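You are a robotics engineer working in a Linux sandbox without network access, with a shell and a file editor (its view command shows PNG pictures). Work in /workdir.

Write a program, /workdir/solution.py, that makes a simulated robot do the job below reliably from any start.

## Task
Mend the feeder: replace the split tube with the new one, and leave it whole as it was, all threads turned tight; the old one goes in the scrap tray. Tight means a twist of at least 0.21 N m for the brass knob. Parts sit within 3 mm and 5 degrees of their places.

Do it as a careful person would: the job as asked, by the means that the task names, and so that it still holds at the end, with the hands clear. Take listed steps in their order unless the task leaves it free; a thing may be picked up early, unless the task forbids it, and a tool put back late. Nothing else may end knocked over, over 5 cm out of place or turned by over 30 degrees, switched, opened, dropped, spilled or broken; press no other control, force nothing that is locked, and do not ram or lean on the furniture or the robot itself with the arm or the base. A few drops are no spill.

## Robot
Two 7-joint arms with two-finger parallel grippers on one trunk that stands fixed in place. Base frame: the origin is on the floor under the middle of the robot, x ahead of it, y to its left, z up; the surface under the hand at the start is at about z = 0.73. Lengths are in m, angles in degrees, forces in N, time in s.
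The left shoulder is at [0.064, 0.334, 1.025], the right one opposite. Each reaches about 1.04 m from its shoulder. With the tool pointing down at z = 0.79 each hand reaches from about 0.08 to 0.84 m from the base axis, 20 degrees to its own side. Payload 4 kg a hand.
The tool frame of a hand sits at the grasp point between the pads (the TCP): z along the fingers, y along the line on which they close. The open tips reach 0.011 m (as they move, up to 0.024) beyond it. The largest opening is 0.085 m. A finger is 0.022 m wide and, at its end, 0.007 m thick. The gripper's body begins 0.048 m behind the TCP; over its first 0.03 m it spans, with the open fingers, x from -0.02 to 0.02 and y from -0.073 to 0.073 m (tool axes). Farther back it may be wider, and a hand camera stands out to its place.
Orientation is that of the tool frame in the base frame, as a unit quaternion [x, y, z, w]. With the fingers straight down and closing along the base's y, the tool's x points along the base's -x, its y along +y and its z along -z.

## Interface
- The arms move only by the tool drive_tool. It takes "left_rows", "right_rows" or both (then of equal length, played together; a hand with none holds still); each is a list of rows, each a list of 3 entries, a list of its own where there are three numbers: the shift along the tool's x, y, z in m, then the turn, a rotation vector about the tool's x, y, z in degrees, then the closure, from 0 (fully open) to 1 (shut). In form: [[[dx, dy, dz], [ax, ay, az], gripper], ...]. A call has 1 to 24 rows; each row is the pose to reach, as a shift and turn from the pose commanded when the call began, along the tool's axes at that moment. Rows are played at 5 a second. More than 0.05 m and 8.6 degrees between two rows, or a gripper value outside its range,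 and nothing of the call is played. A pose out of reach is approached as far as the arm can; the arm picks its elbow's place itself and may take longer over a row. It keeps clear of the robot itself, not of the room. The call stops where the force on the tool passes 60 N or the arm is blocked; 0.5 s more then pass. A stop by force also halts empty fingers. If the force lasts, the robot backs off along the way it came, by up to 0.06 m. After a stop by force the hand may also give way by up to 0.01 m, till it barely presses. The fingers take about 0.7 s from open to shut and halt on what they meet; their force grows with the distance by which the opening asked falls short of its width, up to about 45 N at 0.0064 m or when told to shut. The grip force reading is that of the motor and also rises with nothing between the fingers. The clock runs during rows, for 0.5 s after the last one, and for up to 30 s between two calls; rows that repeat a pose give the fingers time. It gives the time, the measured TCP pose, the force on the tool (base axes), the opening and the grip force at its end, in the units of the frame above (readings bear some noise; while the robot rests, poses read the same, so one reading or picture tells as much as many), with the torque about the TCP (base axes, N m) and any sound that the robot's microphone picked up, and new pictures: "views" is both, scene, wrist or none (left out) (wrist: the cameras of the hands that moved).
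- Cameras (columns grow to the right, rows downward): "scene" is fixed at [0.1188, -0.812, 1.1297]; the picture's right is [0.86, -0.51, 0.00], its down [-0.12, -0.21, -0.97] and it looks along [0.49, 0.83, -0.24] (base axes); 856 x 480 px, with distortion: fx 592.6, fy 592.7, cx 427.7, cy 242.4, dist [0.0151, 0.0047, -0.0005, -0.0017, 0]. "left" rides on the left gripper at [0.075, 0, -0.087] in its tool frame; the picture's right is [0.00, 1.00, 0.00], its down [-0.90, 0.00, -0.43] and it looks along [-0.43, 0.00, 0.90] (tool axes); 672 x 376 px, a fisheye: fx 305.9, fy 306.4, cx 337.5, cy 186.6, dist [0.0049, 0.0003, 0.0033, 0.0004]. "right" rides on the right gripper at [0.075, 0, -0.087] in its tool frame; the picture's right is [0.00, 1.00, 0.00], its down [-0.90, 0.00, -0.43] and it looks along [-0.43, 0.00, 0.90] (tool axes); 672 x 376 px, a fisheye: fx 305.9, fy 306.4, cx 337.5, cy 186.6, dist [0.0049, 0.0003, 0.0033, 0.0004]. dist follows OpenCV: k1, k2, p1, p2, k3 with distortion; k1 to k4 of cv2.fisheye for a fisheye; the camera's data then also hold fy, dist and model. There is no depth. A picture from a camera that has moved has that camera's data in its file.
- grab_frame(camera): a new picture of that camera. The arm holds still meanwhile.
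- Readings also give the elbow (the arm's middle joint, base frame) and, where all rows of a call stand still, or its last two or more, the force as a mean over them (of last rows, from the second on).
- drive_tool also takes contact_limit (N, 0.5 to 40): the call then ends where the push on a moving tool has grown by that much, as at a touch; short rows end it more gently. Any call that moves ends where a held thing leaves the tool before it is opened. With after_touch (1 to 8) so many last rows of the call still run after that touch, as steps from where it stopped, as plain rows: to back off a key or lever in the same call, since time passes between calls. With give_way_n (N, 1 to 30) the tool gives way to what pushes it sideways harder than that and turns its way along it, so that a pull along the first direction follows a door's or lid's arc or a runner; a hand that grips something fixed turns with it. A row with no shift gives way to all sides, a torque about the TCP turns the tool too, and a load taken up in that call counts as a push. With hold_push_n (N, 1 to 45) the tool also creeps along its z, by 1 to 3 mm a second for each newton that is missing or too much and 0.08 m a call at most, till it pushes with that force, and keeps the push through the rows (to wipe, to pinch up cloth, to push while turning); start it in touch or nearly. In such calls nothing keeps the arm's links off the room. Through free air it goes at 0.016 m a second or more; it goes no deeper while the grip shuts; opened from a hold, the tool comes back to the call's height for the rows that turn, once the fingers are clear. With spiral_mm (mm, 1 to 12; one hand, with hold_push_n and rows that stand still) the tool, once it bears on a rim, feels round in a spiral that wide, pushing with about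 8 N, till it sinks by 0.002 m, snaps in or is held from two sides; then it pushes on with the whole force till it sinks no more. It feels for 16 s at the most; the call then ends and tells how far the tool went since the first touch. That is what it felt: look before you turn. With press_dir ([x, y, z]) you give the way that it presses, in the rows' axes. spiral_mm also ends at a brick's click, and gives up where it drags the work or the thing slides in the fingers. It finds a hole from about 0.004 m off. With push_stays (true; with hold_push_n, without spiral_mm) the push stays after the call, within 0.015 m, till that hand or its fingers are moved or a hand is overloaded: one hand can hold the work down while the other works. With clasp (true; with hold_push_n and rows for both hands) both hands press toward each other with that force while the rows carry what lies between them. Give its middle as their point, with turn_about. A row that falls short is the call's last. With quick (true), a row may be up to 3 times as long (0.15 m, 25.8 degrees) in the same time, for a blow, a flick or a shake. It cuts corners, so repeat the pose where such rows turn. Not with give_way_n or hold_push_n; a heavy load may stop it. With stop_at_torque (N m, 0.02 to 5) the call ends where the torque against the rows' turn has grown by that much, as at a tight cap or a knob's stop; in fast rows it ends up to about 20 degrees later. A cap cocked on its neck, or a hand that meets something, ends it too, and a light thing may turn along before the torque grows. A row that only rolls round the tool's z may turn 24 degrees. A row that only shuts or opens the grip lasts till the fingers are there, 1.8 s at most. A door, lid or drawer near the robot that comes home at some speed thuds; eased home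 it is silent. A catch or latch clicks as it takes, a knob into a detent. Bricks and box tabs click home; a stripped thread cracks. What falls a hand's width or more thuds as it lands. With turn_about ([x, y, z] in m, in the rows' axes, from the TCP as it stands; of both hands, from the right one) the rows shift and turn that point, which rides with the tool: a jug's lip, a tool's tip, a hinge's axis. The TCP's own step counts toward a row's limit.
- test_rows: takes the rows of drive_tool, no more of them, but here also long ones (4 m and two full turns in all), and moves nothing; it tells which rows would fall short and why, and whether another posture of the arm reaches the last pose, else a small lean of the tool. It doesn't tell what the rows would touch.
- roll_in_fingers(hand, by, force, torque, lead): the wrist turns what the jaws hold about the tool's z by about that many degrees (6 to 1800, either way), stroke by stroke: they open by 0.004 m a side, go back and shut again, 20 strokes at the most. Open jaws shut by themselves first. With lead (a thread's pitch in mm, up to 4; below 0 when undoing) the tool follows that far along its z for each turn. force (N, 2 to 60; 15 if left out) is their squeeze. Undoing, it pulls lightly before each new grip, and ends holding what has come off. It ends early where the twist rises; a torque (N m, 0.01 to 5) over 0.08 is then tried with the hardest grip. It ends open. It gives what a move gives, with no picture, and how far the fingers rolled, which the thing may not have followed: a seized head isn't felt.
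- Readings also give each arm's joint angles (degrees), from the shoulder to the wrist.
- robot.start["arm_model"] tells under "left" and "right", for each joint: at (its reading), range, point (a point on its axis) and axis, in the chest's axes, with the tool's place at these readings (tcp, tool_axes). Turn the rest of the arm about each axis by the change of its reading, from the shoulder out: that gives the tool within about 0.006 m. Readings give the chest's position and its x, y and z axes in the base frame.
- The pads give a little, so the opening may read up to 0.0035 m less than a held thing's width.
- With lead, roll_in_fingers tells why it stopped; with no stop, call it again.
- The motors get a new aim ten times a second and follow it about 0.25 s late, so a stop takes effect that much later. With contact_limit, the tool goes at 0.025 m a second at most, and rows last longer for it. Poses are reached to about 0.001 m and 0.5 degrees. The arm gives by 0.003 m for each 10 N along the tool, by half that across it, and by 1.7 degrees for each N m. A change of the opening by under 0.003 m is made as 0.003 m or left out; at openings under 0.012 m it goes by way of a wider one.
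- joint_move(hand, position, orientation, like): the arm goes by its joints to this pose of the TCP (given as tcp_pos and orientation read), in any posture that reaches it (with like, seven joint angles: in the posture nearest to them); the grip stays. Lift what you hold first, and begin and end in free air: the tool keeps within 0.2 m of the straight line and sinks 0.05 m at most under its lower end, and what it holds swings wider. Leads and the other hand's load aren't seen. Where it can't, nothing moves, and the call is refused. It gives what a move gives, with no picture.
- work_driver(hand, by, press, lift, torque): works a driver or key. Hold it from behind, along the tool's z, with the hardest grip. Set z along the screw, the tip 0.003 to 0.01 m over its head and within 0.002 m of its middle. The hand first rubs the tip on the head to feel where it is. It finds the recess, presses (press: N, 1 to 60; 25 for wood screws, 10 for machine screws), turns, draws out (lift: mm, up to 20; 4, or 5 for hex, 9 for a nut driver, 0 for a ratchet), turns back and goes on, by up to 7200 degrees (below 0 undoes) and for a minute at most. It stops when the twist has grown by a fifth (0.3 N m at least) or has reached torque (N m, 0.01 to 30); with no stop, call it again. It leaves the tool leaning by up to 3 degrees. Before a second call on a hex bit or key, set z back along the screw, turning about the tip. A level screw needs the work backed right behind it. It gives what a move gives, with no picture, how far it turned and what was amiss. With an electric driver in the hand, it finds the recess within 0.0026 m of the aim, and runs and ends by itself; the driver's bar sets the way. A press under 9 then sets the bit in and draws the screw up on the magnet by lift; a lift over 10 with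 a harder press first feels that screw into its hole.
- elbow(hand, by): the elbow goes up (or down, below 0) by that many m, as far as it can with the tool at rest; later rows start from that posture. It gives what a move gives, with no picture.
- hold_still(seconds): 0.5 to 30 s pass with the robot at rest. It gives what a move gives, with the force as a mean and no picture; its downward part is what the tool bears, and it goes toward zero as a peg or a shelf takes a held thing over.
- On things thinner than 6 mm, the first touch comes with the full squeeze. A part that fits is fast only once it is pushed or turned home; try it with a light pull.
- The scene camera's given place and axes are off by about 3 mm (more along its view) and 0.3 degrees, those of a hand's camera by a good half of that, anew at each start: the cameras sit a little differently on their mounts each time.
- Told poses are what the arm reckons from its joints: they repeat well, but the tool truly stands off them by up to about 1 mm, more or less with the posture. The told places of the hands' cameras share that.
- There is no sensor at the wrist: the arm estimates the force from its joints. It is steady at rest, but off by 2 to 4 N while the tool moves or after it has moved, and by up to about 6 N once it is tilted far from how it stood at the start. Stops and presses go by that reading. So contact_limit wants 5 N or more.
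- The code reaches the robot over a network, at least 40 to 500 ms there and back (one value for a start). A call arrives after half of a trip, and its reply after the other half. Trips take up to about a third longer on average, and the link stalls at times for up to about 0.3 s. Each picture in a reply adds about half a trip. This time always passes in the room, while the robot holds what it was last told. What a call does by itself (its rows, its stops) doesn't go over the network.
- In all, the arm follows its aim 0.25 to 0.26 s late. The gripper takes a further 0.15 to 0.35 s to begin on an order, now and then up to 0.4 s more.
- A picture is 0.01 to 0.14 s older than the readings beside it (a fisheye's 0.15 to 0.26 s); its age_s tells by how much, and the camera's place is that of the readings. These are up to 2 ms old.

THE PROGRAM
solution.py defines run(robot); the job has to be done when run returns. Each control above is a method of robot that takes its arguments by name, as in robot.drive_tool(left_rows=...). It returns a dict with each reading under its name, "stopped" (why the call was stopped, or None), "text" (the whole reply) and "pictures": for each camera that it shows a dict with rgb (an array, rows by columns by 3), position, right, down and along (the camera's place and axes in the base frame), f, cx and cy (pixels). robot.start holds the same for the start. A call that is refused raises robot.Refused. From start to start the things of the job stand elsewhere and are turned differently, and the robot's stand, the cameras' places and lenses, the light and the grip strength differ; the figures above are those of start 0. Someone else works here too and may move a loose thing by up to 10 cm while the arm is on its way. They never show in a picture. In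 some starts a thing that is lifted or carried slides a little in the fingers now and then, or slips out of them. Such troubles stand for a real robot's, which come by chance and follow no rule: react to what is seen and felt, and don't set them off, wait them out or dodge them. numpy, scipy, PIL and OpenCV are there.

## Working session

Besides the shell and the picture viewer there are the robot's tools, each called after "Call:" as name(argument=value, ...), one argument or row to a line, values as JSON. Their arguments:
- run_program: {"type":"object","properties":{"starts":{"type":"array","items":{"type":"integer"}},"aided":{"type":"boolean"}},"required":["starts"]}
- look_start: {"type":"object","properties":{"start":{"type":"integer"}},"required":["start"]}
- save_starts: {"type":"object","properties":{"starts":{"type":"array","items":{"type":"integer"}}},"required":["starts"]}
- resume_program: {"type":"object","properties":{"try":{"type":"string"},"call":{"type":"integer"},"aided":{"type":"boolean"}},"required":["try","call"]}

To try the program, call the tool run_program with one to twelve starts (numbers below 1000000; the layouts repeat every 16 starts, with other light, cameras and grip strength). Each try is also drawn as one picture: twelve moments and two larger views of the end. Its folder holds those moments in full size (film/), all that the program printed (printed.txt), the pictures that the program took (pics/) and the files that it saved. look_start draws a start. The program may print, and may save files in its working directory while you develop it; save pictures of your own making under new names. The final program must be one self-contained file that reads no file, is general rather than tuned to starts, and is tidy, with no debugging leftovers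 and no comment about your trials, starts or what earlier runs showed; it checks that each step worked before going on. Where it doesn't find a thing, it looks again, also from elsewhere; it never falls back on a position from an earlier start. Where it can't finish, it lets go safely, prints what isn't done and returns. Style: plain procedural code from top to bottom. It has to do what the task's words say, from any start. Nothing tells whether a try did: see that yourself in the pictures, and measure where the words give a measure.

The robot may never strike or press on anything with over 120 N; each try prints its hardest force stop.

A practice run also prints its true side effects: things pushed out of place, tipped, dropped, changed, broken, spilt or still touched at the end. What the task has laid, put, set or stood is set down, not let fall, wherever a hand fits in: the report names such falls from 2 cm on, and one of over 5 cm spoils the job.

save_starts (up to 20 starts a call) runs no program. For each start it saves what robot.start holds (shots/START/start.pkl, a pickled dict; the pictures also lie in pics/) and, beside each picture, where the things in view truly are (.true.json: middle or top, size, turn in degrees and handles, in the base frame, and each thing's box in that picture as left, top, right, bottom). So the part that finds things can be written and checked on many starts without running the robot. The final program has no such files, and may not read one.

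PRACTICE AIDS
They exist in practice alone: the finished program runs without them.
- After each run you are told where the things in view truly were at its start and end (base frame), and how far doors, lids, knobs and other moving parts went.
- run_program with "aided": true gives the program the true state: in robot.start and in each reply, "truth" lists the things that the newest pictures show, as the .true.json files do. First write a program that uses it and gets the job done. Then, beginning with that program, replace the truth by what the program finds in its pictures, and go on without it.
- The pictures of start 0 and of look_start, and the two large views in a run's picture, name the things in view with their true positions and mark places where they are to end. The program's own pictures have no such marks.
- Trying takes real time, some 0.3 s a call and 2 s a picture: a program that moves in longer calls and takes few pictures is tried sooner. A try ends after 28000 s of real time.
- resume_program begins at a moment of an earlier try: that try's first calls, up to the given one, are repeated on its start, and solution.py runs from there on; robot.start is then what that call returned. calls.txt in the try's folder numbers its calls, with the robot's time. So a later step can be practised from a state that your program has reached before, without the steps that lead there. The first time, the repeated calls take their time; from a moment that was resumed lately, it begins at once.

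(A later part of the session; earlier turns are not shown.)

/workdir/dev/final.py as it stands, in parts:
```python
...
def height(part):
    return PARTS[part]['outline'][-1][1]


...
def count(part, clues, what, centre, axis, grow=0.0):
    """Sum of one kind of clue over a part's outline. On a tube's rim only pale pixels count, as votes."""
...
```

```bash
cd /workdir && sed -n 720,1080p dev/final.py
```

```text
            patches = cv2.findContours(cv2.morphologyEx(red, cv2.MORPH_OPEN, np.ones((2, 2))), cv2.RETR_EXTERNAL, cv2.CHAIN_APPROX_NONE)[0]
            for patch in patches:
                corners = GRID[0, 0] + CELL * cv2.boxPoints(cv2.minAreaRect(patch))[:, ::-1]
                sides = np.diff(corners[:3], axis=0)
                lengths = np.linalg.norm(sides, axis=1)
                if 0.11 < lengths.min() and 0.14 < lengths.max() < 0.2:
                    state['tray'] = corners.mean(axis=0), sides.T / lengths, lengths / 2 - 0.003
                    return view
    raise Unfinished('the scrap tray was not found')


def find_leaflet(views):
    """The leaflet leans back from the near edge of the paper that shows."""
    paper = np.uint8(np.any([from_above(view, view['paper'], TABLE) > 0.5 for view in views], axis=0) & (GRID[..., 0] > 0.6))
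    _, labels, sizes, _ = cv2.connectedComponentsWithStats(cv2.morphologyEx(paper, cv2.MORPH_OPEN, np.ones((2, 2))))
    paper = (labels > 0) & (sizes[labels, cv2.CC_STAT_AREA] * CELL ** 2 > 0.005)
    behind = CELL * np.cumsum(np.maximum.accumulate(paper, axis=0), axis=0)
    state['leaflet'] = TABLE + np.minimum(2.2 * behind, 0.27)


def right_way_up(part, views, centre, axis):
    """A tube's outline is the same both ways; the new one's band tells which end is its top."""
    if 'tube' in part and axis[2] < 0:
        axis = -axis
    if part == 'new tube':
        doubt = 0.05 if axis[2] > 0.7 else 0.0
        if band_brightness(views, centre, -axis) > band_brightness(views, centre, axis) + doubt:
            return -axis
    return axis


def examine(part, xy):
    """Look at a place from three sides. Gives likeness, centre and axis of whatever may be the part."""
    hand = hover(xy, TABLE + 0.06 + 0.8 * max(height(part), 2 * radius(part)))
    views = []
    for aside in (0, 100, -100):
        move(hand, yaw=easy_yaw(hand, xy) + aside, roll=True)
        views.append(look(hand))
    clues = clues_to(part, views)
    for place in likely_places(part, views, TABLE + height(part) / 2, xy, within=0.11):
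        centre, axis = best_pose(part, clues, place)
        if apart(centre, place) < 0.06:
            yield likeness(part, clues, centre, axis), centre, right_way_up(part, views, centre, axis)


def sightings(part):
    for views in overviews():
        for xy in likely_places(part, views, TABLE + height(part) / 2, poses[part][0]):
            try:
                yield from examine(part, xy)
            except Trouble:
                rest(state['hand'])


def find_on_rod(part):
    """Tells whether a part has ended up in its seat on the feeder."""
    stack = on_rod()
    if any(PARTS[other]['seat'] >= PARTS[part]['seat'] for other in stack):
        return False
    seat = seated(part, poses['dish'][0])
    clues = clues_to(part, [look(hover(seat, TRAVEL))])
    centre, axis, _ = fit(part, clues, seat, UP)
    if likeness(part, clues, centre, axis) < LIKENESS or apart(centre, seat) > 0.005:
        return False
    poses[part] = seat, UP
    lost.discard(part)
    return True


def find(part):
    """Look for a part till it is seen for sure, or else take the best that was seen."""
    if find_on_rod(part):
        return
    best = LIKENESS
    for like, centre, axis in sightings(part):
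        if like > best:
            best, pose = like, (centre, axis)
        if best > SURE:
            break
    if best == LIKENESS:
        raise Unfinished(f'the {part} was not found')
    poses[part] = pose
    lost.discard(part)


# ---------------------------------------------------------------- planning

def crowding(points, maps):
    """A price for coming near to things, and a high one for running into them."""
    where = cells(points)
    depths = [np.maximum(heights[where] - points[:, 2], 0).sum() for heights in maps]
    return sum(price for price, depth in zip((200, 30, 8), depths) if depth > 0) + 1000 * depths[0] + 20 * depths[1]


def maps_without(part):
    heights = relief([part])
    return [widened(heights, margin) for margin in (0.004, 0.01, 0.02)]


def is_overturned(part):
    """An overturned roof can only be taken by the sleeve on its underside."""
    return part == 'roof' and poses[part][1][2] < -0.3


def grasp_place(part, yaw, tilt, later_tilt, hold=None):
    """Where the hand takes a part so that the tips stay above its underside, now and when it is set down."""
    spec, (centre, axis) = PARTS[part], poses[part]
    axes, tip = attitude(yaw, tilt), tip_reach(spec['width'])
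    place = centre + ((hold or spec['hold']) - height(part) / 2) * axis + (spec['past'] - tip) * axes[:, 2]
    corners = np.array([(x, 0, tip) for x in (-0.011, 0.011)]) @ axes.T
    for up in (UP, axes @ attitude(yaw, later_tilt)[2]):
        place += up * max(0, (surface(part, centre, axis) @ up).min() + 0.0025 - ((place + corners) @ up).min())
    return np.r_[place, yaw, tilt]


def goal_place(goal):
    return state['tray'][0] if goal == 'tray' else poses['dish'][0]


def holds(part, easy):
    """How the fingers can lie on a part: yaw, swing of the hand before setting down, hold, and whether it is left lying."""
    axis, hold = poses[part][1], PARTS[part]['hold']
    if is_overturned(part) or ('tube' in part and axis[2] < -0.5):
        hold = height(part) - hold
    axis = -axis if is_overturned(part) else axis
    lean, heading = np.degrees([np.arccos(np.clip(axis[2], -1, 1)), np.arctan2(axis[1], axis[0])])
    if turns_open_to(axis):
        ways = [(easy + (heading + flip - easy + 180) % 360 - 180, sign) for flip, sign in ((180, 1), (0, -1))]
    else:
        ways = [(easy + aside, sign) for aside in range(-140, 141, 10) for sign in ((1, -1) if lean > 90 else (1,))]
    for yaw, sign in ways:
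        yield yaw, sign * lean, hold, False
        if lean > 45 and part != 'roof':
            for along in (0.015, 0.05, 0.085) if 'tube' in part and lean < 120 else [hold]:
                yield yaw, sign * (lean - 90), along, True
    if part == 'knob' and lean > 45:        # it is nearly round, so it can be taken from any side
        for aside in range(-90, 91, 10):
            yield easy + aside, 0, height(part) / 2, True


def grip_points(part):
    """The hand round a part, with the fingers open and shut."""
    return np.vstack([hand_points(PARTS[part][gap]) for gap in ('opening', 'width')])


def grasps(part, goal):
    """Ways to take a part, the best first: hand, pose, tilt for setting down, hold, and whether it can go to its goal so."""
    spec, centre = PARTS[part], poses[part][0]
    maps, body, found = maps_without(part), grip_points(part), []
    tilts = [spec['tilt']] if whereabouts(part) == 'rod' else range(-10, 21, 10) if part == 'roof' else range(-30, 71, 10)
    for hand in SHOULDER:
        for yaw, swing, hold, left_lying in holds(part, easy_yaw(hand, centre)):
            for later in tilts:
                if not -33 <= later - swing <= 73:
                    continue
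                pose = grasp_place(part, yaw, later - swing, later, hold)
                if stretch_of_arm(hand, np.r_[pose[:2], TRAVEL, pose[3:]]) > ARM:
                    continue
                arrival = np.r_[goal_place(goal)[:2], TRAVEL, easy_yaw(hand, goal_place(goal), later), later]
                if goal == 'rod':
                    direct = later == spec['tilt'] and not left_lying and stretch_of_arm(hand, arrival) < ARM
                else:
                    direct = stretch_of_arm(hand, arrival) < ARM if goal == 'tray' else not left_lying
                price = (40 * (not direct) + 60 * (left_lying and not direct) + 2 * (hand != state['hand'])
                         + 0.1 * abs(yaw - easy_yaw(hand, centre, pose[4])) + 0.01 * (pose[4] - 15) ** 2 + 0.01 * (later - 15) ** 2
                         + 0.5 * abs(later - (0 if left_lying else spec['tilt'])) * (abs(swing) < 45)
                         + 60 * max(apart(centre, SHOULDER[hand]), apart(arrival, SHOULDER[hand]))
                         + 100 * abs(hold - height(part) / 2) * left_lying
                         + crowding(pose[:3] + body @ attitude(*pose[3:]).T, maps)
                         + 30 * sum(np.trace(axes.T @ attitude(*pose[3:])) > 2.5 for axes in state['tried'].get(part, [])))
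                found.append((price, hand, pose, later, hold, direct))
    return [way[1:] for way in sorted(found, key=lambda way: way[0])]


def clear_height(pose):
    """How low the open hand can come over a pose without touching anything known."""
    points = pose[:3] * [1, 1, 0] + hand_points(OPEN) @ attitude(*pose[3:]).T
    return (widened(relief(), 0.008)[cells(points)] - points[:, 2]).max() + 0.005


def free_spots(hand, part):
    """Bare places near the feeder, off the tubes' ways and in reach of the hand that takes the part on, the best first."""
    dish = poses['dish'][0]
    spots, clear = GRID[::5, ::5].reshape(-1, 2), room()[::5, ::5].ravel()
    needed = max(radius(part) + 0.03, 0.065, height(part))
    price = (apart(spots, dish) + 1.5 * np.maximum(0.52 - spots[:, 0], 0) + 2 * np.maximum(apart(spots, SHOULDER[hand]) - 0.58, 0)
             + 5 * np.maximum(needed + 0.015 - clear, 0))
    for user in (hand, nearer_hand(goal_place('tray' if part == 'split tube' else 'rod'))):
        price += apart(spots, SHOULDER[user]) > reach_at(TRAVEL) - 0.03
    for tube, end in (('split tube', state['tray'][0]), ('new tube', poses['new tube'][0][:2])):
        if 'new tube' not in on_rod() and tube != part:
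            price += 0.15 * (apart(spots[:, None], np.linspace(dish[:2], end, 12)).min(axis=1) < radius(part) + 0.04)
    for spot in state['taken']:
        price += apart(spots, spot) < needed
    usable = (clear > needed) & (spots[:, 0] > 0.39) & (spots[:, 0] < 0.73) & (abs(spots[:, 1]) < 0.46)
    return spots[usable][np.argsort(price[usable])][:24:2]


def set_downs(hand, goal):
    """Poses in which the hand can set its part down, the best first."""
    held = state['held']
    part, tilt = held['part'], held['tilt']
    load = solid(part, held['centre'], held['axis'])
    body = np.vstack([hand_points(PARTS[part]['opening'])] + ([] if goal == 'rod' else [load + 0.003 * attitude(0, tilt)[2]]))
    lying = (attitude(0, tilt) @ held['axis'])[2] < 0.5
    maps, found = maps_without(part), []
    for rank, xy in enumerate(free_spots(hand, part) if goal == 'table' else [goal_place(goal)]):
        for aside in range(-90, 91, 15):
            yaw = easy_yaw(hand, xy, 60 if lying and goal == 'table' else tilt) + aside
            axes = attitude(yaw, tilt)
            if goal == 'rod':
                centre = seated(part, xy)
            else:
                centre = resting(part, xy, axes @ held['axis'], TABLE + TRAY_FLOOR * (goal == 'tray'))
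            pose = np.r_[centre - axes @ held['centre'], yaw, tilt]
            if stretch_of_arm(hand, pose) < ARM:
                found.append((rank + 0.2 * abs(aside) + crowding(pose[:3] + body @ axes.T, maps), pose))
    return [pose for _, pose in sorted(found, key=lambda way: way[0])]


def carrying_route(hand, target):
    """Waypoints to a place above a pose. The part is carried low, and high only where the way needs it."""
    held, way = state['held'], np.linspace(aims[hand]['pose'], target, 25)
    part = held['part']
    body = np.vstack([hand_points(PARTS[part]['width']), solid(part, held['centre'], held['axis'])])
    heights = np.maximum(widened(relief(), 0.025), TABLE + (0.18 if lost else 0.02)) + PARTS[part]['slack'] + 0.004
    needed = []
    for pose in way:
        points = pose[:3] * [1, 1, 0] + body @ attitude(*pose[3:]).T
        needed.append(max((heights[cells(points)] - points[:, 2]).max(), target[2]))
    over_dish = apart(way, poses['dish'][0]) < radius('dish') + radius(part) + 0.01
    high = np.flatnonzero((needed > max(needed) - 0.05) | over_dish)
    steps = [i for i in (high[0] - 1, high[-1] + 1) if 0 < i < 24 and apart(way[i], way[[0, -1]]).min() > 0.03]
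    legs = zip([0] + steps, steps + [24])
    return [np.r_[way[i, :2], max(needed[start:end + 1]), way[i, 3:]] for start, end in legs for i in (start, end)]


# ---------------------------------------------------------------- handling

def reach_for(part, goal):
    """Put the open fingers round a part. Gives the tilt for setting it down and whether it can go to its goal."""
    for hand, pose, later, hold, direct in grasps(part, goal)[:20]:
        work_with(hand)
        if can_follow(hand, route(hand, pose, TRAVEL)):
            break
    else:
        lost.add(part)
        raise Trouble(f'the {part} is out of reach')
    state['tried'].setdefault(part, []).append(attitude(*pose[3:]))
    above = surface(part, *poses[part])[:, 2].max() + 0.035
    follow(hand, route(hand, pose, TRAVEL)[:2], opening=OPEN)
    for z in (aims[hand]['pose'][2], above):
        move(hand, np.r_[pose[:2], max(z, clear_height(pose)), pose[3:]])
        heading = np.arctan2(*poses[part][1][1::-1])
        view = look(hand)
        if check(part, view) > 0.015:
            raise Trouble(f'the {part} has been moved')
        if turns_open_to(poses[part][1]):
            pose[3] += (np.degrees(np.arctan2(*poses[part][1][1::-1]) - heading) + 180) % 360 - 180
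        pose = grasp_place(part, *pose[3:], later, hold)
    if not state['retrying']:
        notice_changes([view, look(other_hand(hand))])
    move(hand, np.r_[pose[:2], max(above, clear_height(pose)), pose[3:]], opening=PARTS[part]['opening'])
    settle(hand)
    if lower(hand, pose[2]) and tcp(hand)[2] > pose[2] + 0.004:
        lost.add(part)
        raise Trouble(f'the fingers met something on their way to the {part}')
    settle(hand)
    return later, direct


def shut_on(hand, part):
    move(hand, opening=0)
    if abs(reading[hand + '_grip_width'] - PARTS[part]['width']) > 0.004:
        lost.add(part)
        raise Trouble(f'the fingers did not close on the {part}')


def turn_knob(hand, yaw, **options):
    """Turn the knob in the fingers till the hand has this yaw, following the thread. Tells whether it got stiff."""
    before = aims[hand]['pose'].copy()
    stiff = move(hand, z=before[2] + PITCH * (yaw - before[3]) / 360, yaw=yaw, roll=True, **options)
    state['undone'] = min(THREAD, state['undone'] + aims[hand]['pose'][3] - before[3])
    poses['knob'] = seated('knob', poses['dish'][0]), UP
    return stiff


def grip_anew(hand, yaw):
    """Shut on the knob at this yaw. The pads draw the hand toward the knob's middle, and the aim follows."""
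    move(hand, opening=PARTS['knob']['opening'])
    move(hand, yaw=yaw, roll=True)
    shut_on(hand, 'knob')
    aim, across = aims[hand]['pose'][:2], attitude(yaw, 0)[:2, 1]
    off = (tcp(hand)[:2] - aim) @ across
    if abs(off) > 0.0004:
        move(hand, aim + off * across)


def knob_is_free(hand):
    """A light pull: the hand follows only if the knob is off its thread, and then stays up."""
    z, before = aims[hand]['pose'][2], tcp(hand)[2]
    move(hand, z=z + 0.004)
    rise = tcp(hand)[2] - before
    if rise < 0.0014:
        move(hand, z=z)
        return False
    state['undone'] = THREAD
    poses['knob'] = seated('knob', poses['dish'][0]) + rise * UP, UP
    return True


def unscrew(hand):
    middle = easy_yaw(hand, tcp(hand))
    grip_anew(hand, middle - STROKE / 2 + 90)
    for _ in range(12):
        grip_anew(hand, middle - STROKE / 2)
        turn_knob(hand, middle + STROKE / 2)
        if state['undone'] > THREAD - STROKE and knob_is_free(hand):
            return
    raise Unfinished('the knob does not come off')


def grip_on(hand, part, tilt):
    """How a part sits in the fingers, in tool axes, and the tilt with which it is to be set down."""
    centre, axis = poses[part]
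    axes = attitude(*aims[hand]['pose'][3:])
    return dict(part=part, tilt=tilt, centre=(centre - tcp(hand)) @ axes * [1, 0, 1], axis=axis @ axes)


def pass_over(part):
    """Hold an overturned part out sideways, so that the other hand can take it by its top."""
    giver, taker, held = state['hand'], other_hand(state['hand']), state['held']
    offer = np.r_[MEETING, 180 - 90 * SIDE[giver], 90 + held['tilt']]
    follow(giver, route(giver, offer, TRAVEL), step=0.025)
    poses[part] = tcp(giver) + tool_axes(giver) @ held['centre'], tool_axes(giver) @ held['axis']
    take, back = grasp_place(part, 180 - 90 * SIDE[taker], 90, 0), np.r_[0.07 * poses[part][1], 0, 0]
    try:
        move(taker, take + back, opening=PARTS[part]['opening'])
        move(taker, take, step=0.01)
        shut_on(taker, part)
        state.update(hand=taker, held=grip_on(taker, part, 0))
    finally:
        free = other_hand(state['hand'])
        move(free, opening=PARTS[part]['opening'])
        move(free, aims[free]['pose'][:3] - 0.07 * tool_axes(free)[:, 2])
        rest(free)
    move(taker, np.r_[MEETING[0], 0.25 * SIDE[taker], MEETING[2], 180, 0], step=0.025)


def pick(part, goal):
    """Take a part in the fingers. Tells whether it can go straight to its goal."""
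    later, direct = reach_for(part, goal)
    hand = state['hand']
    if part == 'knob' and whereabouts(part) == 'rod':
        unscrew(hand)
    else:
        shut_on(hand, part)
    state['held'] = grip_on(hand, part, later)
    if move(hand, z=tcp(hand)[2] + 0.012, step=0.004, contact_limit=10):
        lower(hand, tcp(hand)[2] - 0.012)
        state['held'] = None
```

```bash
cd /workdir && sed -n 1080,1400p dev/final.py
```

```text
        state['held'] = None
        lost.add(part)
        raise Trouble(f'the {part} is stuck')
    state['tried'].clear()
    if is_overturned(part):
        pass_over(part)
    return direct


def push_over_rod(hand, part, pose):
    """Lower a part into its seat; where it bears on something before, feel round for the way in."""
    slack = PARTS[part]['slack']
    seat = pose[2] + (0.003 if part == 'knob' else slack)
    for width in (3, 5, 7, 9):
        if not lower(hand, pose[2], 0.01, firm=7 if part == 'knob' else 12):
            lost.add('dish')
            raise Trouble(f'the {part} found no seat')
        if tcp(hand)[2] < seat:
            return
        if 'tube' in part and tcp(hand)[2] > seat + 0.03:
            lost.add('dish')
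            break
        rows = rows_along(hand, [aims[hand]['pose']] * 2, roll=True)
        reply = call('drive_tool', **{hand + '_rows': rows}, hold_push_n=8, spiral_mm=width, press_dir=(-aims[hand]['axes'][2]).tolist())
        adopt_measured_pose(hand, pose[3])
        if grip_is_lost(hand):
            raise Trouble(f'the {part} slipped out of the fingers')
        caught = 'two sides' in (reply['stopped'] or '')
        if caught and tcp(hand)[2] < pose[2] + slack:
            return
        if caught or tcp(hand)[2] < seat:
            move(hand, z=tcp(hand)[2] + 0.004)
        else:
            move(hand, z=tcp(hand)[2] + 0.009)
            move(hand, np.r_[pose[:2], aims[hand]['pose'][2], pose[3:]])
    raise Trouble(f'the {part} does not go over the rod')


def hides_feeder(part):
    """With a big part in the fingers the camera cannot see the feeder."""
    return part in ('new tube', 'roof')


def put(goal):
    """Carry the part in the fingers to its goal, set it down there and see that it stands."""
    hand, held = state['hand'], state['held']
    part = held['part']
    for pose in set_downs(hand, goal)[:15]:
        waypoints = carrying_route(hand, pose)
        if can_follow(hand, waypoints + [pose]):
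            break
    else:
        raise Trouble(f'there is no way to set the {part} down')
    follow(hand, waypoints, step=0.025)
    if goal == 'rod':
        if not hides_feeder(part):
            before = poses['dish'][0]
            check_feeder(look(hand))
            pose[:3] += poses['dish'][0] - before
            move(hand, pose[:2])
        settle(hand)
        push_over_rod(hand, part, pose)
        if part == 'knob':
            turn_knob(hand, easy_yaw(hand, pose) - STROKE / 2, stop_at_torque=FIRM)
            if knob_is_free(hand):
                raise Trouble('the knob has not caught the thread')
        poses[part] = seated(part, poses['dish'][0]), UP
    else:
        borne = lower(hand, pose[2], 0.025)
        early, before = tcp(hand)[2] - pose[2], held.get('early', 0.0)
        if not borne or (early > 0.02 and abs(early - before) > 0.005):     # as early at two spots: it has only slid
            held['early'] = early
            state['taken'].append(pose[:2])
            raise Trouble(f'the {part} did not come to rest on the {goal}')
        axes = attitude(*pose[3:])
        axis = axes @ held['axis']
        poses[part] = pose[:3] + axes @ held['centre'], UP if axis[2] > 0.9 else axis
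    state.update(held=None, retrying=False)
    let_go(hand, PARTS[part]['opening'])
    if check(part, look(hand)) > 0.01:      # it may have fallen over
        lost.add(part)
    if abs(pose[4]) > 10 or is_wound_up(hand):
        rest(hand)


def let_go(hand, opening):
    """Open the fingers and lift them away. A wrist that is bent back is eased on the way up."""
    move(hand, opening=opening)
    x, y, z, yaw, tilt = aims[hand]['pose']
    if tilt < -5:
        move(hand, z=z + 0.05, step=0.025)
    move(hand, (x, y, max(TRAVEL, z), yaw, max(tilt, 0)), step=0.025)
    move(hand, opening=OPEN)


def recover(trouble):
    """Get the hand clear after a step that went wrong. A part that is still held stays in the fingers."""
    print('Trying again:', trouble)
    state['retrying'] = True
    hand = state['hand']
    if grip_is_lost(hand):
        part = state['held']['part']
        state['held'] = None
        poses[part] = tcp(hand), UP
        lost.add(part)
        unsure.add(part)
        call('hold_still', seconds=3)
    if not state['held']:
        let_go(hand, min(OPEN, max(0.046, reading[hand + '_grip_width'] + 0.017)))
        if is_wound_up(hand) or 'reach' in str(trouble) or 'short' in str(trouble):
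            rest(hand)


def twist_home(hand, yaw):
    """Twist the knob on in short steps, as the pads bite on its flats only at some angles.

    Gives the most torque that it held: the reading under load less that with the fingers open.
    """
    most = 0.0
    for step in range(12):
        grip_anew(hand, yaw - 7 * step)
        move(hand, yaw=yaw - 7 * (step + 1), roll=True)
        loaded = call('hold_still', seconds=0.5)[hand + '_moment'][2]
        move(hand, opening=PARTS['knob']['opening'])
        most = max(most, loaded - call('hold_still', seconds=0.5)[hand + '_moment'][2])
        if most > FIRM:
            break
    return most


def tighten():
    """Run the knob down its thread and tighten it."""
    reach_for('knob', 'rod')
    hand = state['hand']
    middle = easy_yaw(hand, tcp(hand))
    grip_anew(hand, middle + STROKE / 2 - 90)
    while state['undone'] > 90:
        grip_anew(hand, middle + STROKE / 2)
        if turn_knob(hand, middle + STROKE / 2 - min(STROKE, state['undone'] - 60), stop_at_torque=FIRM):
            break
    grip_anew(hand, middle + 60)
    reply = call('roll_in_fingers', hand=hand, by=min(state['undone'] + 360, 1800), force=40, torque=FIRM, lead=1000 * PITCH)
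    adopt_measured_pose(hand, middle - 60)
    state['undone'] = max(60, state['undone'] - reply['fingers rolled'])
    poses['knob'] = seated('knob', poses['dish'][0]), UP
    twist = twist_home(hand, middle)
    let_go(hand, PARTS['knob']['opening'])
    check('knob', look(hand))
    if twist < TIGHT:
        raise Trouble('the knob is not tight yet')
    if state['undone'] > 450:
        unsure.update(BUILD)
        raise Trouble('the knob got tight before the parts were seated')
    state['undone'] = 0
    print(f'The knob holds a twist of {twist:.2f} N m.')


def shift_feeder(way):
    """Lift the closed feeder a little by its knob, with a leaning hand, and set it down this far away."""
    hand = nearer_hand(poses['dish'][0])
    work_with(hand)
    yaw = easy_yaw(hand, poses['dish'][0], 30)
    follow(hand, route(hand, grasp_place('knob', yaw, 30, 30), TRAVEL)[:2], opening=OPEN)
    check('knob', look(hand))
    pose = grasp_place('knob', yaw, 30, 30)
    move(hand, pose[:2], opening=PARTS['knob']['opening'])
    lower(hand, pose[2])
    shut_on(hand, 'knob')
    follow(hand, route(hand, pose + np.r_[way, 0, 0, 0], pose[2] + 0.012), step=0.004)
    let_go(hand, PARTS['knob']['opening'])
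    before = poses['dish'][0]
    move_feeder(before[:2] + way)
    check_feeder(look(hand))
    state['drawn'] += (poses['dish'][0] - before)[:2]


def draw_feeder_nearer():
    spots = GRID[(room(on_rod() + ['dish']) > radius('dish') + 0.015) & (way_from_shoulders(GRID) < reach_at(1.0) - 0.01)]
    shift_feeder(spots[np.argmin(apart(spots, poses['dish'][0]))] - poses['dish'][0][:2])


# ---------------------------------------------------------------- the job

def obstacle_to(part, goal):
    """Another part that leaves the hand no room at this one. On the rod it is the top one, which has to go first."""
    for _, pose, *_ in grasps(part, goal)[:1]:
        points = pose[:3] + hand_points(PARTS[part]['opening']) @ attitude(*pose[3:]).T
        for other in standing_parts():
            heights = widened(relief_of([other]), 0.004)[cells(points)]
            if other not in (part, 'dish') and np.any(heights > np.maximum(points[:, 2], TABLE)):
                return on_rod()[-1] if other in on_rod() else other
    return None


def next_carry():
    """The part to move next and its goal: strip the rod, right what lies about, scrap the split tube, build."""
    stack = on_rod()
    if stack != BUILD[:len(stack)] or unsure & set(stack):
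        return stack[-1], 'tray' if stack[-1] == 'split tube' else 'table'
    carries = [(part, 'table') for part in BUILD[len(stack):] if whereabouts(part) != 'table']
    if whereabouts('split tube') != 'tray' or 'split tube' in unsure:
        carries.append(('split tube', 'tray'))
    carries = carries or [(part, 'rod') for part in BUILD[len(stack):][:1]]
    for part, goal in carries:
        if not obstacle_to(part, goal):
            return part, goal
    return (obstacle_to(*carries[0]), 'table') if carries else None


def check_scrap():
    check('split tube', find_tray())
    if whereabouts('split tube') != 'tray':
        raise Trouble('the split tube is not in the tray')


def begin(robot):
    """The feeder is whole and shut, and it and the new tube have yet to be found."""
    for record in (state, reading, aims, poses, lost, unsure):
        record.clear()
    state.update(robot=robot, hand='left', held=None, undone=0, drawn=np.zeros(2), taken=[], tried={}, retrying=False,
                 white=np.float32([0.12, 0.25, 5.2]))
    reading.update(robot.start)
    for hand in SHOULDER:
        aims[hand] = dict(closure=0.0)
        adopt_measured_pose(hand, 180)
    middle = GRID.mean(axis=(0, 1))
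    poses.update({part: (seated(part, middle), UP) for part in PARTS})
    lost.update(['dish', 'new tube'])


def look_round(pictures):
    """Bring both hands to rest, and learn where their cameras sit and where the tray and the leaflet are."""
    state['mount'] = {hand: (pictures[hand]['position'] - tcp(hand)) @ tool_axes(hand) for hand in SHOULDER}
    views = {hand: [make_view(hand, pictures[hand])] for hand in SHOULDER}
    for hand in sorted(SHOULDER, key=lambda hand: -abs(tcp(hand)[1])):
        unwind(hand)
    for hand in SHOULDER:
        for ahead in (0.1, 0):
            move(hand, rest_pose(hand) + ahead * np.array([1, 0, -0.5, 0, 100]))
            views[hand].append(look(hand))
        state['mount'][hand] += mount_error(views[hand])
    find_leaflet([view for hand in SHOULDER for view in views[hand][1:]])
    find_tray()


def left_undone():
    steps = [f'the {part} is not on the feeder' for part in BUILD if part not in on_rod()]
    if 'split tube' not in standing_parts() or whereabouts('split tube') != 'tray':
        steps.insert(0, 'the split tube is not in the scrap tray')
    if state['undone'] > 0:
        steps.append('the knob is not tight')
    return steps


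def stop_safely():
    """Set down whatever is still held, and take the hands away."""
    hand = state['hand']
    try:
        if state['held'] and not grip_is_lost(hand):
            lower(hand, TABLE)
        state['held'] = None
        let_go(hand, OPEN)
        rest(hand)
    except Trouble as trouble:
        print('The hand could not be taken away:', trouble)


def mend():
    """Carry on from wherever things are till the job is done, putting trouble right on the way."""
    trouble = None
    for _ in range(60):
        try:
            if trouble:
                recover(trouble)
                trouble = None
            if state['held']:
                put('table')
            if 'dish' in lost:
                find_feeder()
            for part in sorted(lost):
                find(part)
            carry = next_carry()
            if carry and state['undone'] == 0 and way_from_shoulders(poses['dish'][0]) > reach_at(0.978):
                draw_feeder_nearer()
            elif carry:
                part, goal = carry
                if goal == 'rod' and hides_feeder(part):
                    check_feeder(look(hover(poses['dish'][0], 0.99)))
                unsure.discard(part)
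                put(goal if pick(part, goal) else 'table')
            elif state['undone'] > 0:
                tighten()
            elif np.linalg.norm(state['drawn']) > 0.01:
                shift_feeder(-state['drawn'])
            else:
                check_scrap()
                return
        except Trouble as problem:
            trouble = problem
    raise Unfinished('too many steps went wrong')


def run(robot):
    begin(robot)
    try:
        look_round(robot.start['pictures'])
        mend()
        print('The feeder is mended and the split tube is in the scrap tray.')
    except (Trouble, Unfinished) as reason:
        print('Not done:', '; '.join([str(reason)] + left_undone()))
        stop_safely()
```

```bash
cd /workdir && cp dev/final.py dev/final_v8.py && python3 - <<'EOF'
p='dev/final.py'
s=open(p).read()
old="""                         + 100 * abs(hold - height(part) / 2) * left_lying
"""
new="""                         + left_lying * (100 * abs(hold - height(part) / 2) + 60 * (part == 'knob' and swing == 0))
"""
assert s.count(old)==1
s=s.replace(old,new)
open(p,'w').write(s)
EOF
cat dev/tail.py dev/resume.py dev/tn.py; cat dev/inject.py; ls runs | tail -5
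(cat dev/final.py dev/tail.py dev/resume.py dev/tn.py; echo "RUN, N, LOSE = '063_start311', 478, 'knob'") > solution.py
```

```text
# ======================================================= development wrappers
import pickle, copy, time as _time, traceback
_N = {'knob': 'brass knob', 'collar': 'wooden collar', 'roof': 'copper roof', 'dish': 'feeder dish', 'new tube': 'new tube', 'split tube': 'split tube'}
_D = dict(n=0, T={}, log=[], looks=[], states={}, like=None, lastheld=None)
def _log(*a):
    _D['log'].append(f"{_D['n']:3d} {reading.get('time', 0):6.1f} " + ' '.join(str(np.round(x, 3).tolist()) if isinstance(x, (np.ndarray, float)) else str(x) for x in a))
def _true(part):
    t = _D['T'].get(_N[part])
    if not t: return None
    c = np.array(t['centre'])
    if part == 'dish': c[2] = 0.7425
    return c
def _err(part):
    c = _true(part)
    return '' if c is None else f"err {((poses[part][0] - c) * 1000).round(1).tolist()} tilt {_D['T'][_N[part]]['tilt']}"
_call = call
def call(control, **kw):
    r = _call(control, **kw)
    _D['n'] += 1
    for t in r.get('truth', []):
        old = _D['T'].get(t['name']); _D['T'][t['name']] = t
        held = state['held'] and _N[state['held']['part']]
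        if old and 'centre' in t and t['name'] != held and np.linalg.norm(np.array(t['centre']) - old['centre']) > 0.004:
            _log('MOVED', t['name'], old['centre'], t['centre'], t['tilt'])
    x = [l[:150] for l in r['text'].split('\n') if not l.startswith(('left_', 'right_', 'chest', 'time', 'taken', 'every row')) and 'joints allow' not in l]
    if x: _log('  !', control, [l.split('; the commanded')[0].replace('the force on the tool changed by as much as was asked', 'TOUCH') for l in x], tcp(state['hand']))
    if control == 'grab_frame':
        h = kw['camera']
        _D['looks'].append(dict(n=_D['n'], hand=h, pic={k: v for k, v in r['pictures'][h].items() if k != 'rgb'}, reading={k: v for k, v in reading.items() if k.startswith(('left_', 'right_', 'time'))},
                                T=dict(_D['T']), poses=dict(poses), lost=set(lost), state=copy.deepcopy({k: v for k, v in state.items() if k not in ('robot', 'leaflet')})))
    return r
_likeness = likeness
def likeness(*a):
    _D['like'] = _likeness(*a)
    return _D['like']
def _wrap(name, note):
    f = globals()[name]
    def g(*a, **k):
        t0 = _time.process_time()
        try:
            r = f(*a, **k)
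        except (Trouble, Unfinished) as e:
            _log(name, 'RAISED', e, 'like', _D['like']); raise
        _log(name, *note(r, *a), f'cpu {_time.process_time() - t0:.1f}' if _time.process_time() - t0 > 3 else '')
        return r
    globals()[name] = g
def _inhand():
    h, held = state['hand'], state['held']
    c = _true(held['part'])
    return '' if c is None else f"in hand err {((held['centre'] - (c - tcp(h)) @ tool_axes(h)) * 1000).round(1).tolist()} tilt {_D['T'][_N[held['part']]]['tilt']}"
_wrap('check', lambda r, part, v: (part, 'shift', round(r * 1000, 1), 'like', _D['like'], _err(part), whereabouts(part)))
_wrap('check_feeder', lambda r, v: (widest_of_feeder(), 'shift', round(r * 1000, 1), 'like', _D['like'], _err('dish')))
_examine = examine
def examine(part, xy):
    _log('examine', part, xy)
    for x in _examine(part, xy):
        c = _true(part)
        _log('  sighting', part, *x, '' if c is None else f"err {((x[1] - c) * 1000).round(1).tolist()} tilt {_D['T'][_N[part]]['tilt']}")
        yield x
_wrap('find', lambda r, part: (part, *poses[part], _err(part), whereabouts(part)))
_wrap('find_on_rod', lambda r, part: (part, r, 'like', _D['like']))
_wrap('find_tray', lambda r: (state['tray'][0], state['tray'][2], _D['T'].get('feeder scrap', {}).get('top')))
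_wrap('mount_error', lambda r, v: (r * 1000,))
_wrap('pick', lambda r, part, goal: (part, goal, r, state['hand'], aims[state['hand']]['pose'], 'later', state['held']['tilt'], _inhand(), reading[state['hand'] + '_joint angles']))
_wrap('push_over_rod', lambda r, hand, part, pose: (part, 'dz', round((tcp(hand)[2] - pose[2]) * 1000, 1), _inhand()))
_wrap('let_go', lambda r, hand, o: (hand, aims[hand]['pose'], reading[hand + '_joint angles']))
_wrap('recover', lambda r, t: (t,))
_wrap('next_carry', lambda r: (r,))
_wrap('shift_feeder', lambda r, w: (w, state['drawn'], _err('dish')))
_wrap('unwind', lambda r, h: (h,))
_wrap('tighten', lambda r: (r, 'undone', float(state['undone'])))
_run = run
_said = set()
def print(*a, _p=print):
    line = ' '.join(map(str, a))
    _D['said'] = _D.get('said', 0) + 1
    if not line.startswith('INJECT') and not (_D.get('quiet') and 'slipped' in line) and (_D['said'] <= 24 or not line.startswith('Trying')): _p(line)
def run(robot):
    _D['T'] = {t['name']: t for t in robot.start.get('truth', [])}
    try:
        _run(robot)
    except Exception:
        print(traceback.format_exc()[-900:])
    finally:
        print('time', round(reading['time']), 'calls', _D['n'], 'spirals', sum('first touch' in l for l in _D['log']))
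        open('log.txt', 'w').write('\n'.join(_D['log']) + '\n')
        pickle.dump(dict(looks=_D['looks'], leaflet=state.get('leaflet')), open('looks.pkl', 'wb'))
_kif = knob_is_free
_move0 = move
def move(hand, *a, **k):
    r = _move0(hand, *a, **k)
    _D.setdefault('zs', []).append(tcp(hand)[2])
    return r
def knob_is_free(hand):
    z = tcp(hand)[2]; _D['zs'] = []
    r = _kif(hand)
    _log('pull', r, round((_D['zs'][0] - z) * 1000, 1), 'undone', round(float(state['undone'])))
    return r


# ======================================================= resume harness
def restore(robot, rundir, n, yaws=None):
    x = pickle.load(open('/workdir/runs/' + rundir + '/looks.pkl', 'rb'))
    l = max((l for l in x['looks'] if l['n'] <= n), key=lambda l: l['n'])
    state.update(l['state'], leaflet=x['leaflet'], robot=robot)
    state.setdefault('taken', [])
    reading.update(l['reading']); reading.update(robot.start)
    poses.update(l['poses']); lost.update(l['lost']); _D['T'] = dict(l['T']); _D['n'] = n
    for h in SHOULDER:
        aims[h] = dict(closure=0.0)
        adopt_measured_pose(h, (yaws or {}).get(h, 180))
def _finish():
    open('log.txt', 'w').write('\n'.join(_D['log']) + '\n')
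    pickle.dump(dict(looks=_D['looks'], leaflet=state.get('leaflet')), open('looks.pkl', 'wb'))


# ======================================================= resume a dev-build try after a drop
def run(robot):
    try:
        restore(robot, RUN, N)
        state.update(held=None, retrying=True)
        lost.add(LOSE); unsure.add(LOSE)
        for h in SHOULDER: rest(h)
        mend()
        print('done', _D['n'])
    except Exception:
        print(traceback.format_exc()[-600:])
    finally:
        _finish()


# ======================================================= drop test (development only)
import random
_I = dict(rng=None, left=0, at=None)
DROP = {'knob': 0.45, 'roof': 0.6, 'collar': 0.6, 'new tube': 0.3, 'split tube': 0.3}
_pick2, _call2, _run2 = pick, call, run
def pick(part, goal):
    r = _pick2(part, goal)
    _I['at'] = None
    if _I['left'] > 0 and _I['rng'].random() < DROP[part]:
        _I['at'] = _I['rng'].randint(2, 14)
    return r
def call(control, **kw):
    h = state['hand']
    rows = kw.get(h + '_rows')
    if control == 'drive_tool' and state['held'] and _I['at'] is not None and rows and 'contact_limit' not in kw and 'hold_push_n' not in kw and 'stop_at_torque' not in kw:
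        if _I['at'] > len(rows):
            _I['at'] -= len(rows)
        else:
            k = _I['at']; _I['at'] = None; _I['left'] -= 1
            c = 1 - min(OPEN, PARTS[state['held']['part']]['width'] + 0.006) / OPEN
            new = [[r[0], r[1], r[2] if i < k - 1 else c] for i, r in enumerate(rows[:k + 3])]
            new += [[new[-1][0], new[-1][1], c]] * 2
            _call2(control, **{h + '_rows': new[:24]})
            r = _call2(control, **{h + '_rows': [[[0, 0, 0], [0, 0, 0], 1]]})
            _log('INJECT', state['held']['part'], tcp(h))
            print('INJECT', state['held']['part'])
            r = dict(r, stopped='injected')
            return r
    return _call2(control, **kw)
def run(robot):
    _I.update(rng=random.Random(int(robot.start['pictures']['left']['rgb'].sum())), left=6)
    _D['quiet'] = True; _run2(robot)
065_start311
066_start311
067_start307
068_start311
069_start307
```

Call:
resume_program(
  try="063_start311",
  call=478,
  aided=true,
)

```text
start 311: the program ran to its end; ended at 1371 s after 452 calls; force stops 0; side effects: feeder knob was dropped, not set down; feeder roof was dropped, not set down; picture: runs/070_start311/film.png
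truly, at the start (base frame, m): feeder dish middle [0.548, -0.142, 0.819], turned -151.0 degrees; new tube middle [0.729, -0.215, 0.78], turned -132.0 degrees; wooden collar middle [0.548, -0.142, 0.843], turned -151.0 degrees; copper roof middle [0.548, -0.142, 0.875], turned -151.0 degrees; brass knob middle [0.548, -0.142, 0.909], turned -151.0 degrees; split tube middle [0.548, -0.142, 0.79], turned -151.0 degrees; feeder scrap top [0.68, 0.2, 0.734], turned -90.0 degrees
truly, at the end (base frame, m): feeder dish middle [0.548, -0.142, 0.819], turned -152.0 degrees; new tube middle [0.548, -0.141, 0.79], turned -91.0 degrees; wooden collar middle [0.547, -0.142, 0.843], turned -158.0 degrees; copper roof middle [0.548, -0.142, 0.875], turned -137.0 degrees; brass knob middle [0.548, -0.142, 0.909], turned -20.0 degrees; split tube middle [0.683, 0.205, 0.784], turned -132.0 degrees; feeder scrap top [0.68, 0.2, 0.734], turned -90.0 degrees
Trying again: the fingers did not close on the knob
Trying again: the fingers did not close on the knob
Trying again: the knob has been moved
Trying again: the knob has been moved
Trying again: the fingers did not close on the knob
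The knob holds a twist of 0.32 N m.
done 930
```

```bash
cd /workdir && grep -v "let_go\|unwind\|TOUCH" runs/070_start311/log.txt | cut -c1-230 | head -90
```

```text
483  715.1 find_on_rod knob False like -0.0 
487  719.6 examine knob [0.476, -0.204]
495  731.6   sighting knob 0.671 [0.479, -0.203, 0.745] [0.845, 0.255, -0.469] err [-0.6, 0.2, 0.5] tilt 117
495  731.6 find knob [0.479, -0.203, 0.745] [0.845, 0.255, -0.469] err [-0.6, 0.2, 0.5] tilt 117 astray 
495  731.6 next_carry ('knob', 'table') 
500  741.1 check knob shift 2.3 like 0.81 err [-0.7, 2.5, 0.5] tilt 117 astray 
502  743.4 check knob shift 1.0 like 0.876 err [-0.8, 1.5, 0.5] tilt 117 astray 
511  755.1 pick knob table False right [0.471, -0.208, 0.77, 216.874, 40.0] later 40 in hand err [1.2, -2.3, 0.4] tilt 118 [23.4, 50.1, 31.6, 144.3, -133.5, 63.2, 165.6] 
521  769.4 check knob shift 1.4 like 0.803 err [-2.0, 2.0, 0.5] tilt 118 astray 
524  777.9 next_carry ('knob', 'table') 
528  781.4 check knob shift 1.1 like 0.706 err [-0.8, 1.9, 0.5] tilt 118 astray 
530  783.4 check knob shift 1.0 like 0.869 err [-1.6, 1.2, 0.5] tilt 118 astray 
538  793.4 pick knob table False right [0.537, -0.301, 0.773, 212.091, 2.0] later 30 in hand err [0.0, -0.5, 0.1] tilt 118 [-1.5, 42.6, -6.2, 101.6, 5.2, 34.1, 24.7] 
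546  804.9 check knob shift 1.6 like 0.812 err [-2.0, 1.2, -0.2] tilt 90 astray 
548  809.1 next_carry ('knob', 'table') 
552  813.3 check knob shift 1.2 like 0.825 err [-0.9, 1.2, -0.2] tilt 90 astray 
554  815.3 check knob shift 1.2 like 0.88 err [0.1, 0.5, -0.2] tilt 90 astray 
559  822.3 pick RAISED the fingers did not close on the knob like 0.88
562  828.0 recover the fingers did not close on the knob 
564  830.2 find_on_rod knob False like -0.0 
568  834.7 examine knob [0.54, -0.296]
576  845.9   sighting knob 0.815 [0.54, -0.296, 0.745] [0.541, 0.841, 0.0] err [0.3, 0.6, -0.2] tilt 90
576  845.9 find knob [0.54, -0.296, 0.745] [0.541, 0.841, 0.0] err [0.3, 0.6, -0.2] tilt 90 astray 
576  845.9 next_carry ('knob', 'table') 
582  856.0 check knob shift 2.2 like 0.821 err [-1.7, 1.5, -0.2] tilt 90 astray 
584  858.0 check knob shift 0.7 like 0.892 err [-1.4, 0.9, -0.2] tilt 90 astray 
591  867.0 pick knob table False right [0.534, -0.303, 0.771, 237.587, 20.0] later 20 in hand err [-0.1, -0.8, -0.6] tilt 90 [5.5, 42.5, 20.8, 112.0, -63.4, 36.9, 122.4] 
599  876.8 check knob shift 2.0 like 0.827 err [-2.2, 1.5, -0.2] tilt 90 astray 
601  880.4 next_carry ('knob', 'table') 
605  884.5 check knob shift 1.5 like 0.823 err [-0.7, 1.3, -0.2] tilt 90 astray 
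607  886.5 check knob shift 0.3 like 0.89 err [-0.7, 1.1, -0.2] tilt 90 astray 
617  897.8 MOVED brass knob [0.541, -0.3, 0.745] [0.539, -0.296, 0.745] 90
617  897.8 pick RAISED the fingers did not close on the knob like 0.89
620  902.7 recover the fingers did not close on the knob 
622  904.2 find_on_rod knob False like -0.0 
626  908.9 examine knob [0.54, -0.296]
634  919.6   sighting knob 0.799 [0.538, -0.295, 0.745] [0.467, 0.884, -0.0] err [-0.9, 0.8, -0.2] tilt 90
634  919.6 find knob [0.538, -0.295, 0.745] [0.467, 0.884, -0.0] err [-0.9, 0.8, -0.2] tilt 90 astray 
634  919.6 next_carry ('knob', 'table') 
640  929.0 check knob shift 0.7 like 0.818 err [-1.3, 1.4, -0.2] tilt 90 astray 
641  931.1 MOVED brass knob [0.539, -0.296, 0.745] [0.56, -0.341, 0.745] 88
642  931.1 MOVED brass knob [0.56, -0.341, 0.745] [0.568, -0.351, 0.745] 89
642  931.1 check knob shift 48.7 like 0.842 err [-10.1, 12.0, -0.2] tilt 89 astray 
642  931.1 pick RAISED the knob has been moved like 0.842
645  935.2 recover the knob has been moved 
645  935.2 next_carry ('knob', 'table') 
650  943.0 check knob shift 17.2 like 0.658 err [-1.6, 1.5, -0.2] tilt 88 astray 
650  943.0 pick RAISED the knob has been moved like 0.658
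656  954.6 recover the knob has been moved 
656  954.6 next_carry ('knob', 'table') 
660  959.4 check knob shift 3.6 like 0.785 err [-4.9, 2.9, -0.2] tilt 88 astray 
662  961.5 check knob shift 1.5 like 0.822 err [-6.5, 2.9, -0.2] tilt 88 astray 
668  969.8 MOVED brass knob [0.57, -0.354, 0.745] [0.566, -0.356, 0.745] 90
669  971.1 pick knob table False right [0.563, -0.351, 0.772, 303.498, -10.0] later -10 in hand err [4.8, -0.2, -0.9] tilt 90 [-7.1, 44.8, -15.7, 100.0, 35.0, 36.4, 91.4] 
678  984.2 check knob shift 5.1 like 0.748 err [-1.4, 5.6, -0.2] tilt 86 astray 
678  984.2 next_carry ('knob', 'table') 
682  988.0 check knob shift 1.5 like 0.742 err [-0.3, 6.6, -0.2] tilt 86 astray 
684  989.8 check knob shift 1.2 like 0.717 err [0.8, 7.2, -0.2] tilt 86 astray 
689  997.8 pick knob table True right [0.643, -0.267, 0.77, 237.509, -30.0] later 60 in hand err [6.4, -0.6, -4.3] tilt 88 [21.0, 72.4, 16.5, 39.7, 5.1, 90.5, 43.7] 
698 1011.4 check knob shift 5.9 like 0.704 err [-2.7, 3.7, -1.5] tilt 86 table 
700 1015.5 next_carry ('knob', 'rod') 
704 1019.1 check knob shift 1.6 like 0.776 err [-4.0, 2.8, -1.5] tilt 86 table 
706 1021.1 check knob shift 2.7 like 0.861 err [-6.4, 3.8, -1.5] tilt 86 table 
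716 1032.9 pick RAISED the fingers did not close on the knob like 0.861
719 1038.2 recover the fingers did not close on the knob 
721 1039.7 find_on_rod knob False like -0.0 
725 1044.2 examine knob [0.536, -0.296]
733 1055.3   sighting knob 0.798 [0.537, -0.298, 0.745] [0.796, -0.605, 0.0] err [-1.3, 1.1, -0.2] tilt 86
733 1055.3 find knob [0.537, -0.298, 0.745] [0.796, -0.605, 0.0] err [-1.3, 1.1, -0.2] tilt 86 astray 
733 1055.3 next_carry ('knob', 'table') 
738 1062.1 check knob shift 0.7 like 0.849 err [-0.7, 1.4, -0.2] tilt 86 astray 
740 1064.9 check knob shift 2.4 like 0.828 err [1.2, -0.1, -0.2] tilt 86 astray 
744 1072.5 pick knob table True right [0.547, -0.306, 0.77, 141.606, -30.0] later 60 in hand err [1.2, -0.5, -0.5] tilt 86 [8.5, 63.4, 32.9, 68.7, -40.0, 87.0, -8.5] 
753 1087.8 check knob shift 1.4 like 0.792 err [-0.5, 2.3, 0.5] tilt 0 table 
755 1091.7 next_carry ('knob', 'rod') 
759 1095.4 check knob shift 0.6 like 0.779 err [-0.2, 1.7, 0.5] tilt 0 table 
761 1097.7 check knob shift 0.4 like 0.882 err [0.2, 1.5, 0.5] tilt 0 table 
768 1107.3 pick knob rod True right [0.54, -0.3, 0.769, 184.244, 0.0] later 0 in hand err [0.1, -0.6, -0.4] tilt 0 [-15.4, 48.4, -30.7, 98.4, 34.6, 42.9, -28.6] 
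772 1111.8 check_feeder roof shift 0.6 like 0.975 err [-0.2, 2.6, -0.0] tilt 0 
779 1132.8   ! drive_tool ['the right tool went since the first touch: [-0.001, -0.0035, -0.0045]', 'stopped in row 2 (right hand): it sank and bears again, or is held from two sides'] [0.547, -0.143, 0.931]
779 1132.8 push_over_rod knob dz 0.5 in hand err [0.3, -0.5, 0.5] tilt 1 
782 1137.0 pull False 0.4 undone 2015
786 1142.0 check_feeder roof shift 2.6 like 0.867 err [-0.4, 0.0, -0.0] tilt 0 
786 1142.0 check knob shift 2.6 like 0.83 err [-0.4, 0.0, 0.5] tilt 0 rod 
788 1147.3 next_carry None 
792 1150.6 check_feeder roof shift 2.0 like 0.845 err [-0.5, 2.0, -0.0] tilt 0 
792 1150.6 check knob shift 2.0 like 0.79 err [-0.5, 2.0, 0.5] tilt 0 rod 
794 1151.8 check_feeder roof shift 0.3 like 0.846 err [-0.8, 1.8, -0.0] tilt 0 
794 1151.8 check knob shift 0.3 like 0.79 err [-0.8, 1.8, 0.5] tilt 0 rod 
837 1267.8   ! roll_in_fingers ['fingers rolled: 72.0', 'strokes: 3', 'stopped: the twist at the wrist rose to the torque asked for'] [0.548, -0.142, 0.922]
```

```bash
cd /workdir && cp dev/final.py solution.py && python3 -c "import ast;ast.parse(open('solution.py').read())" && awk '{ if (length($0)>140) print FILENAME": "FNR": "length($0) }' solution.py
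```

```text
solution.py: 56: 161
solution.py: 59: 152
solution.py: 197: 143
solution.py: 562: 146
```

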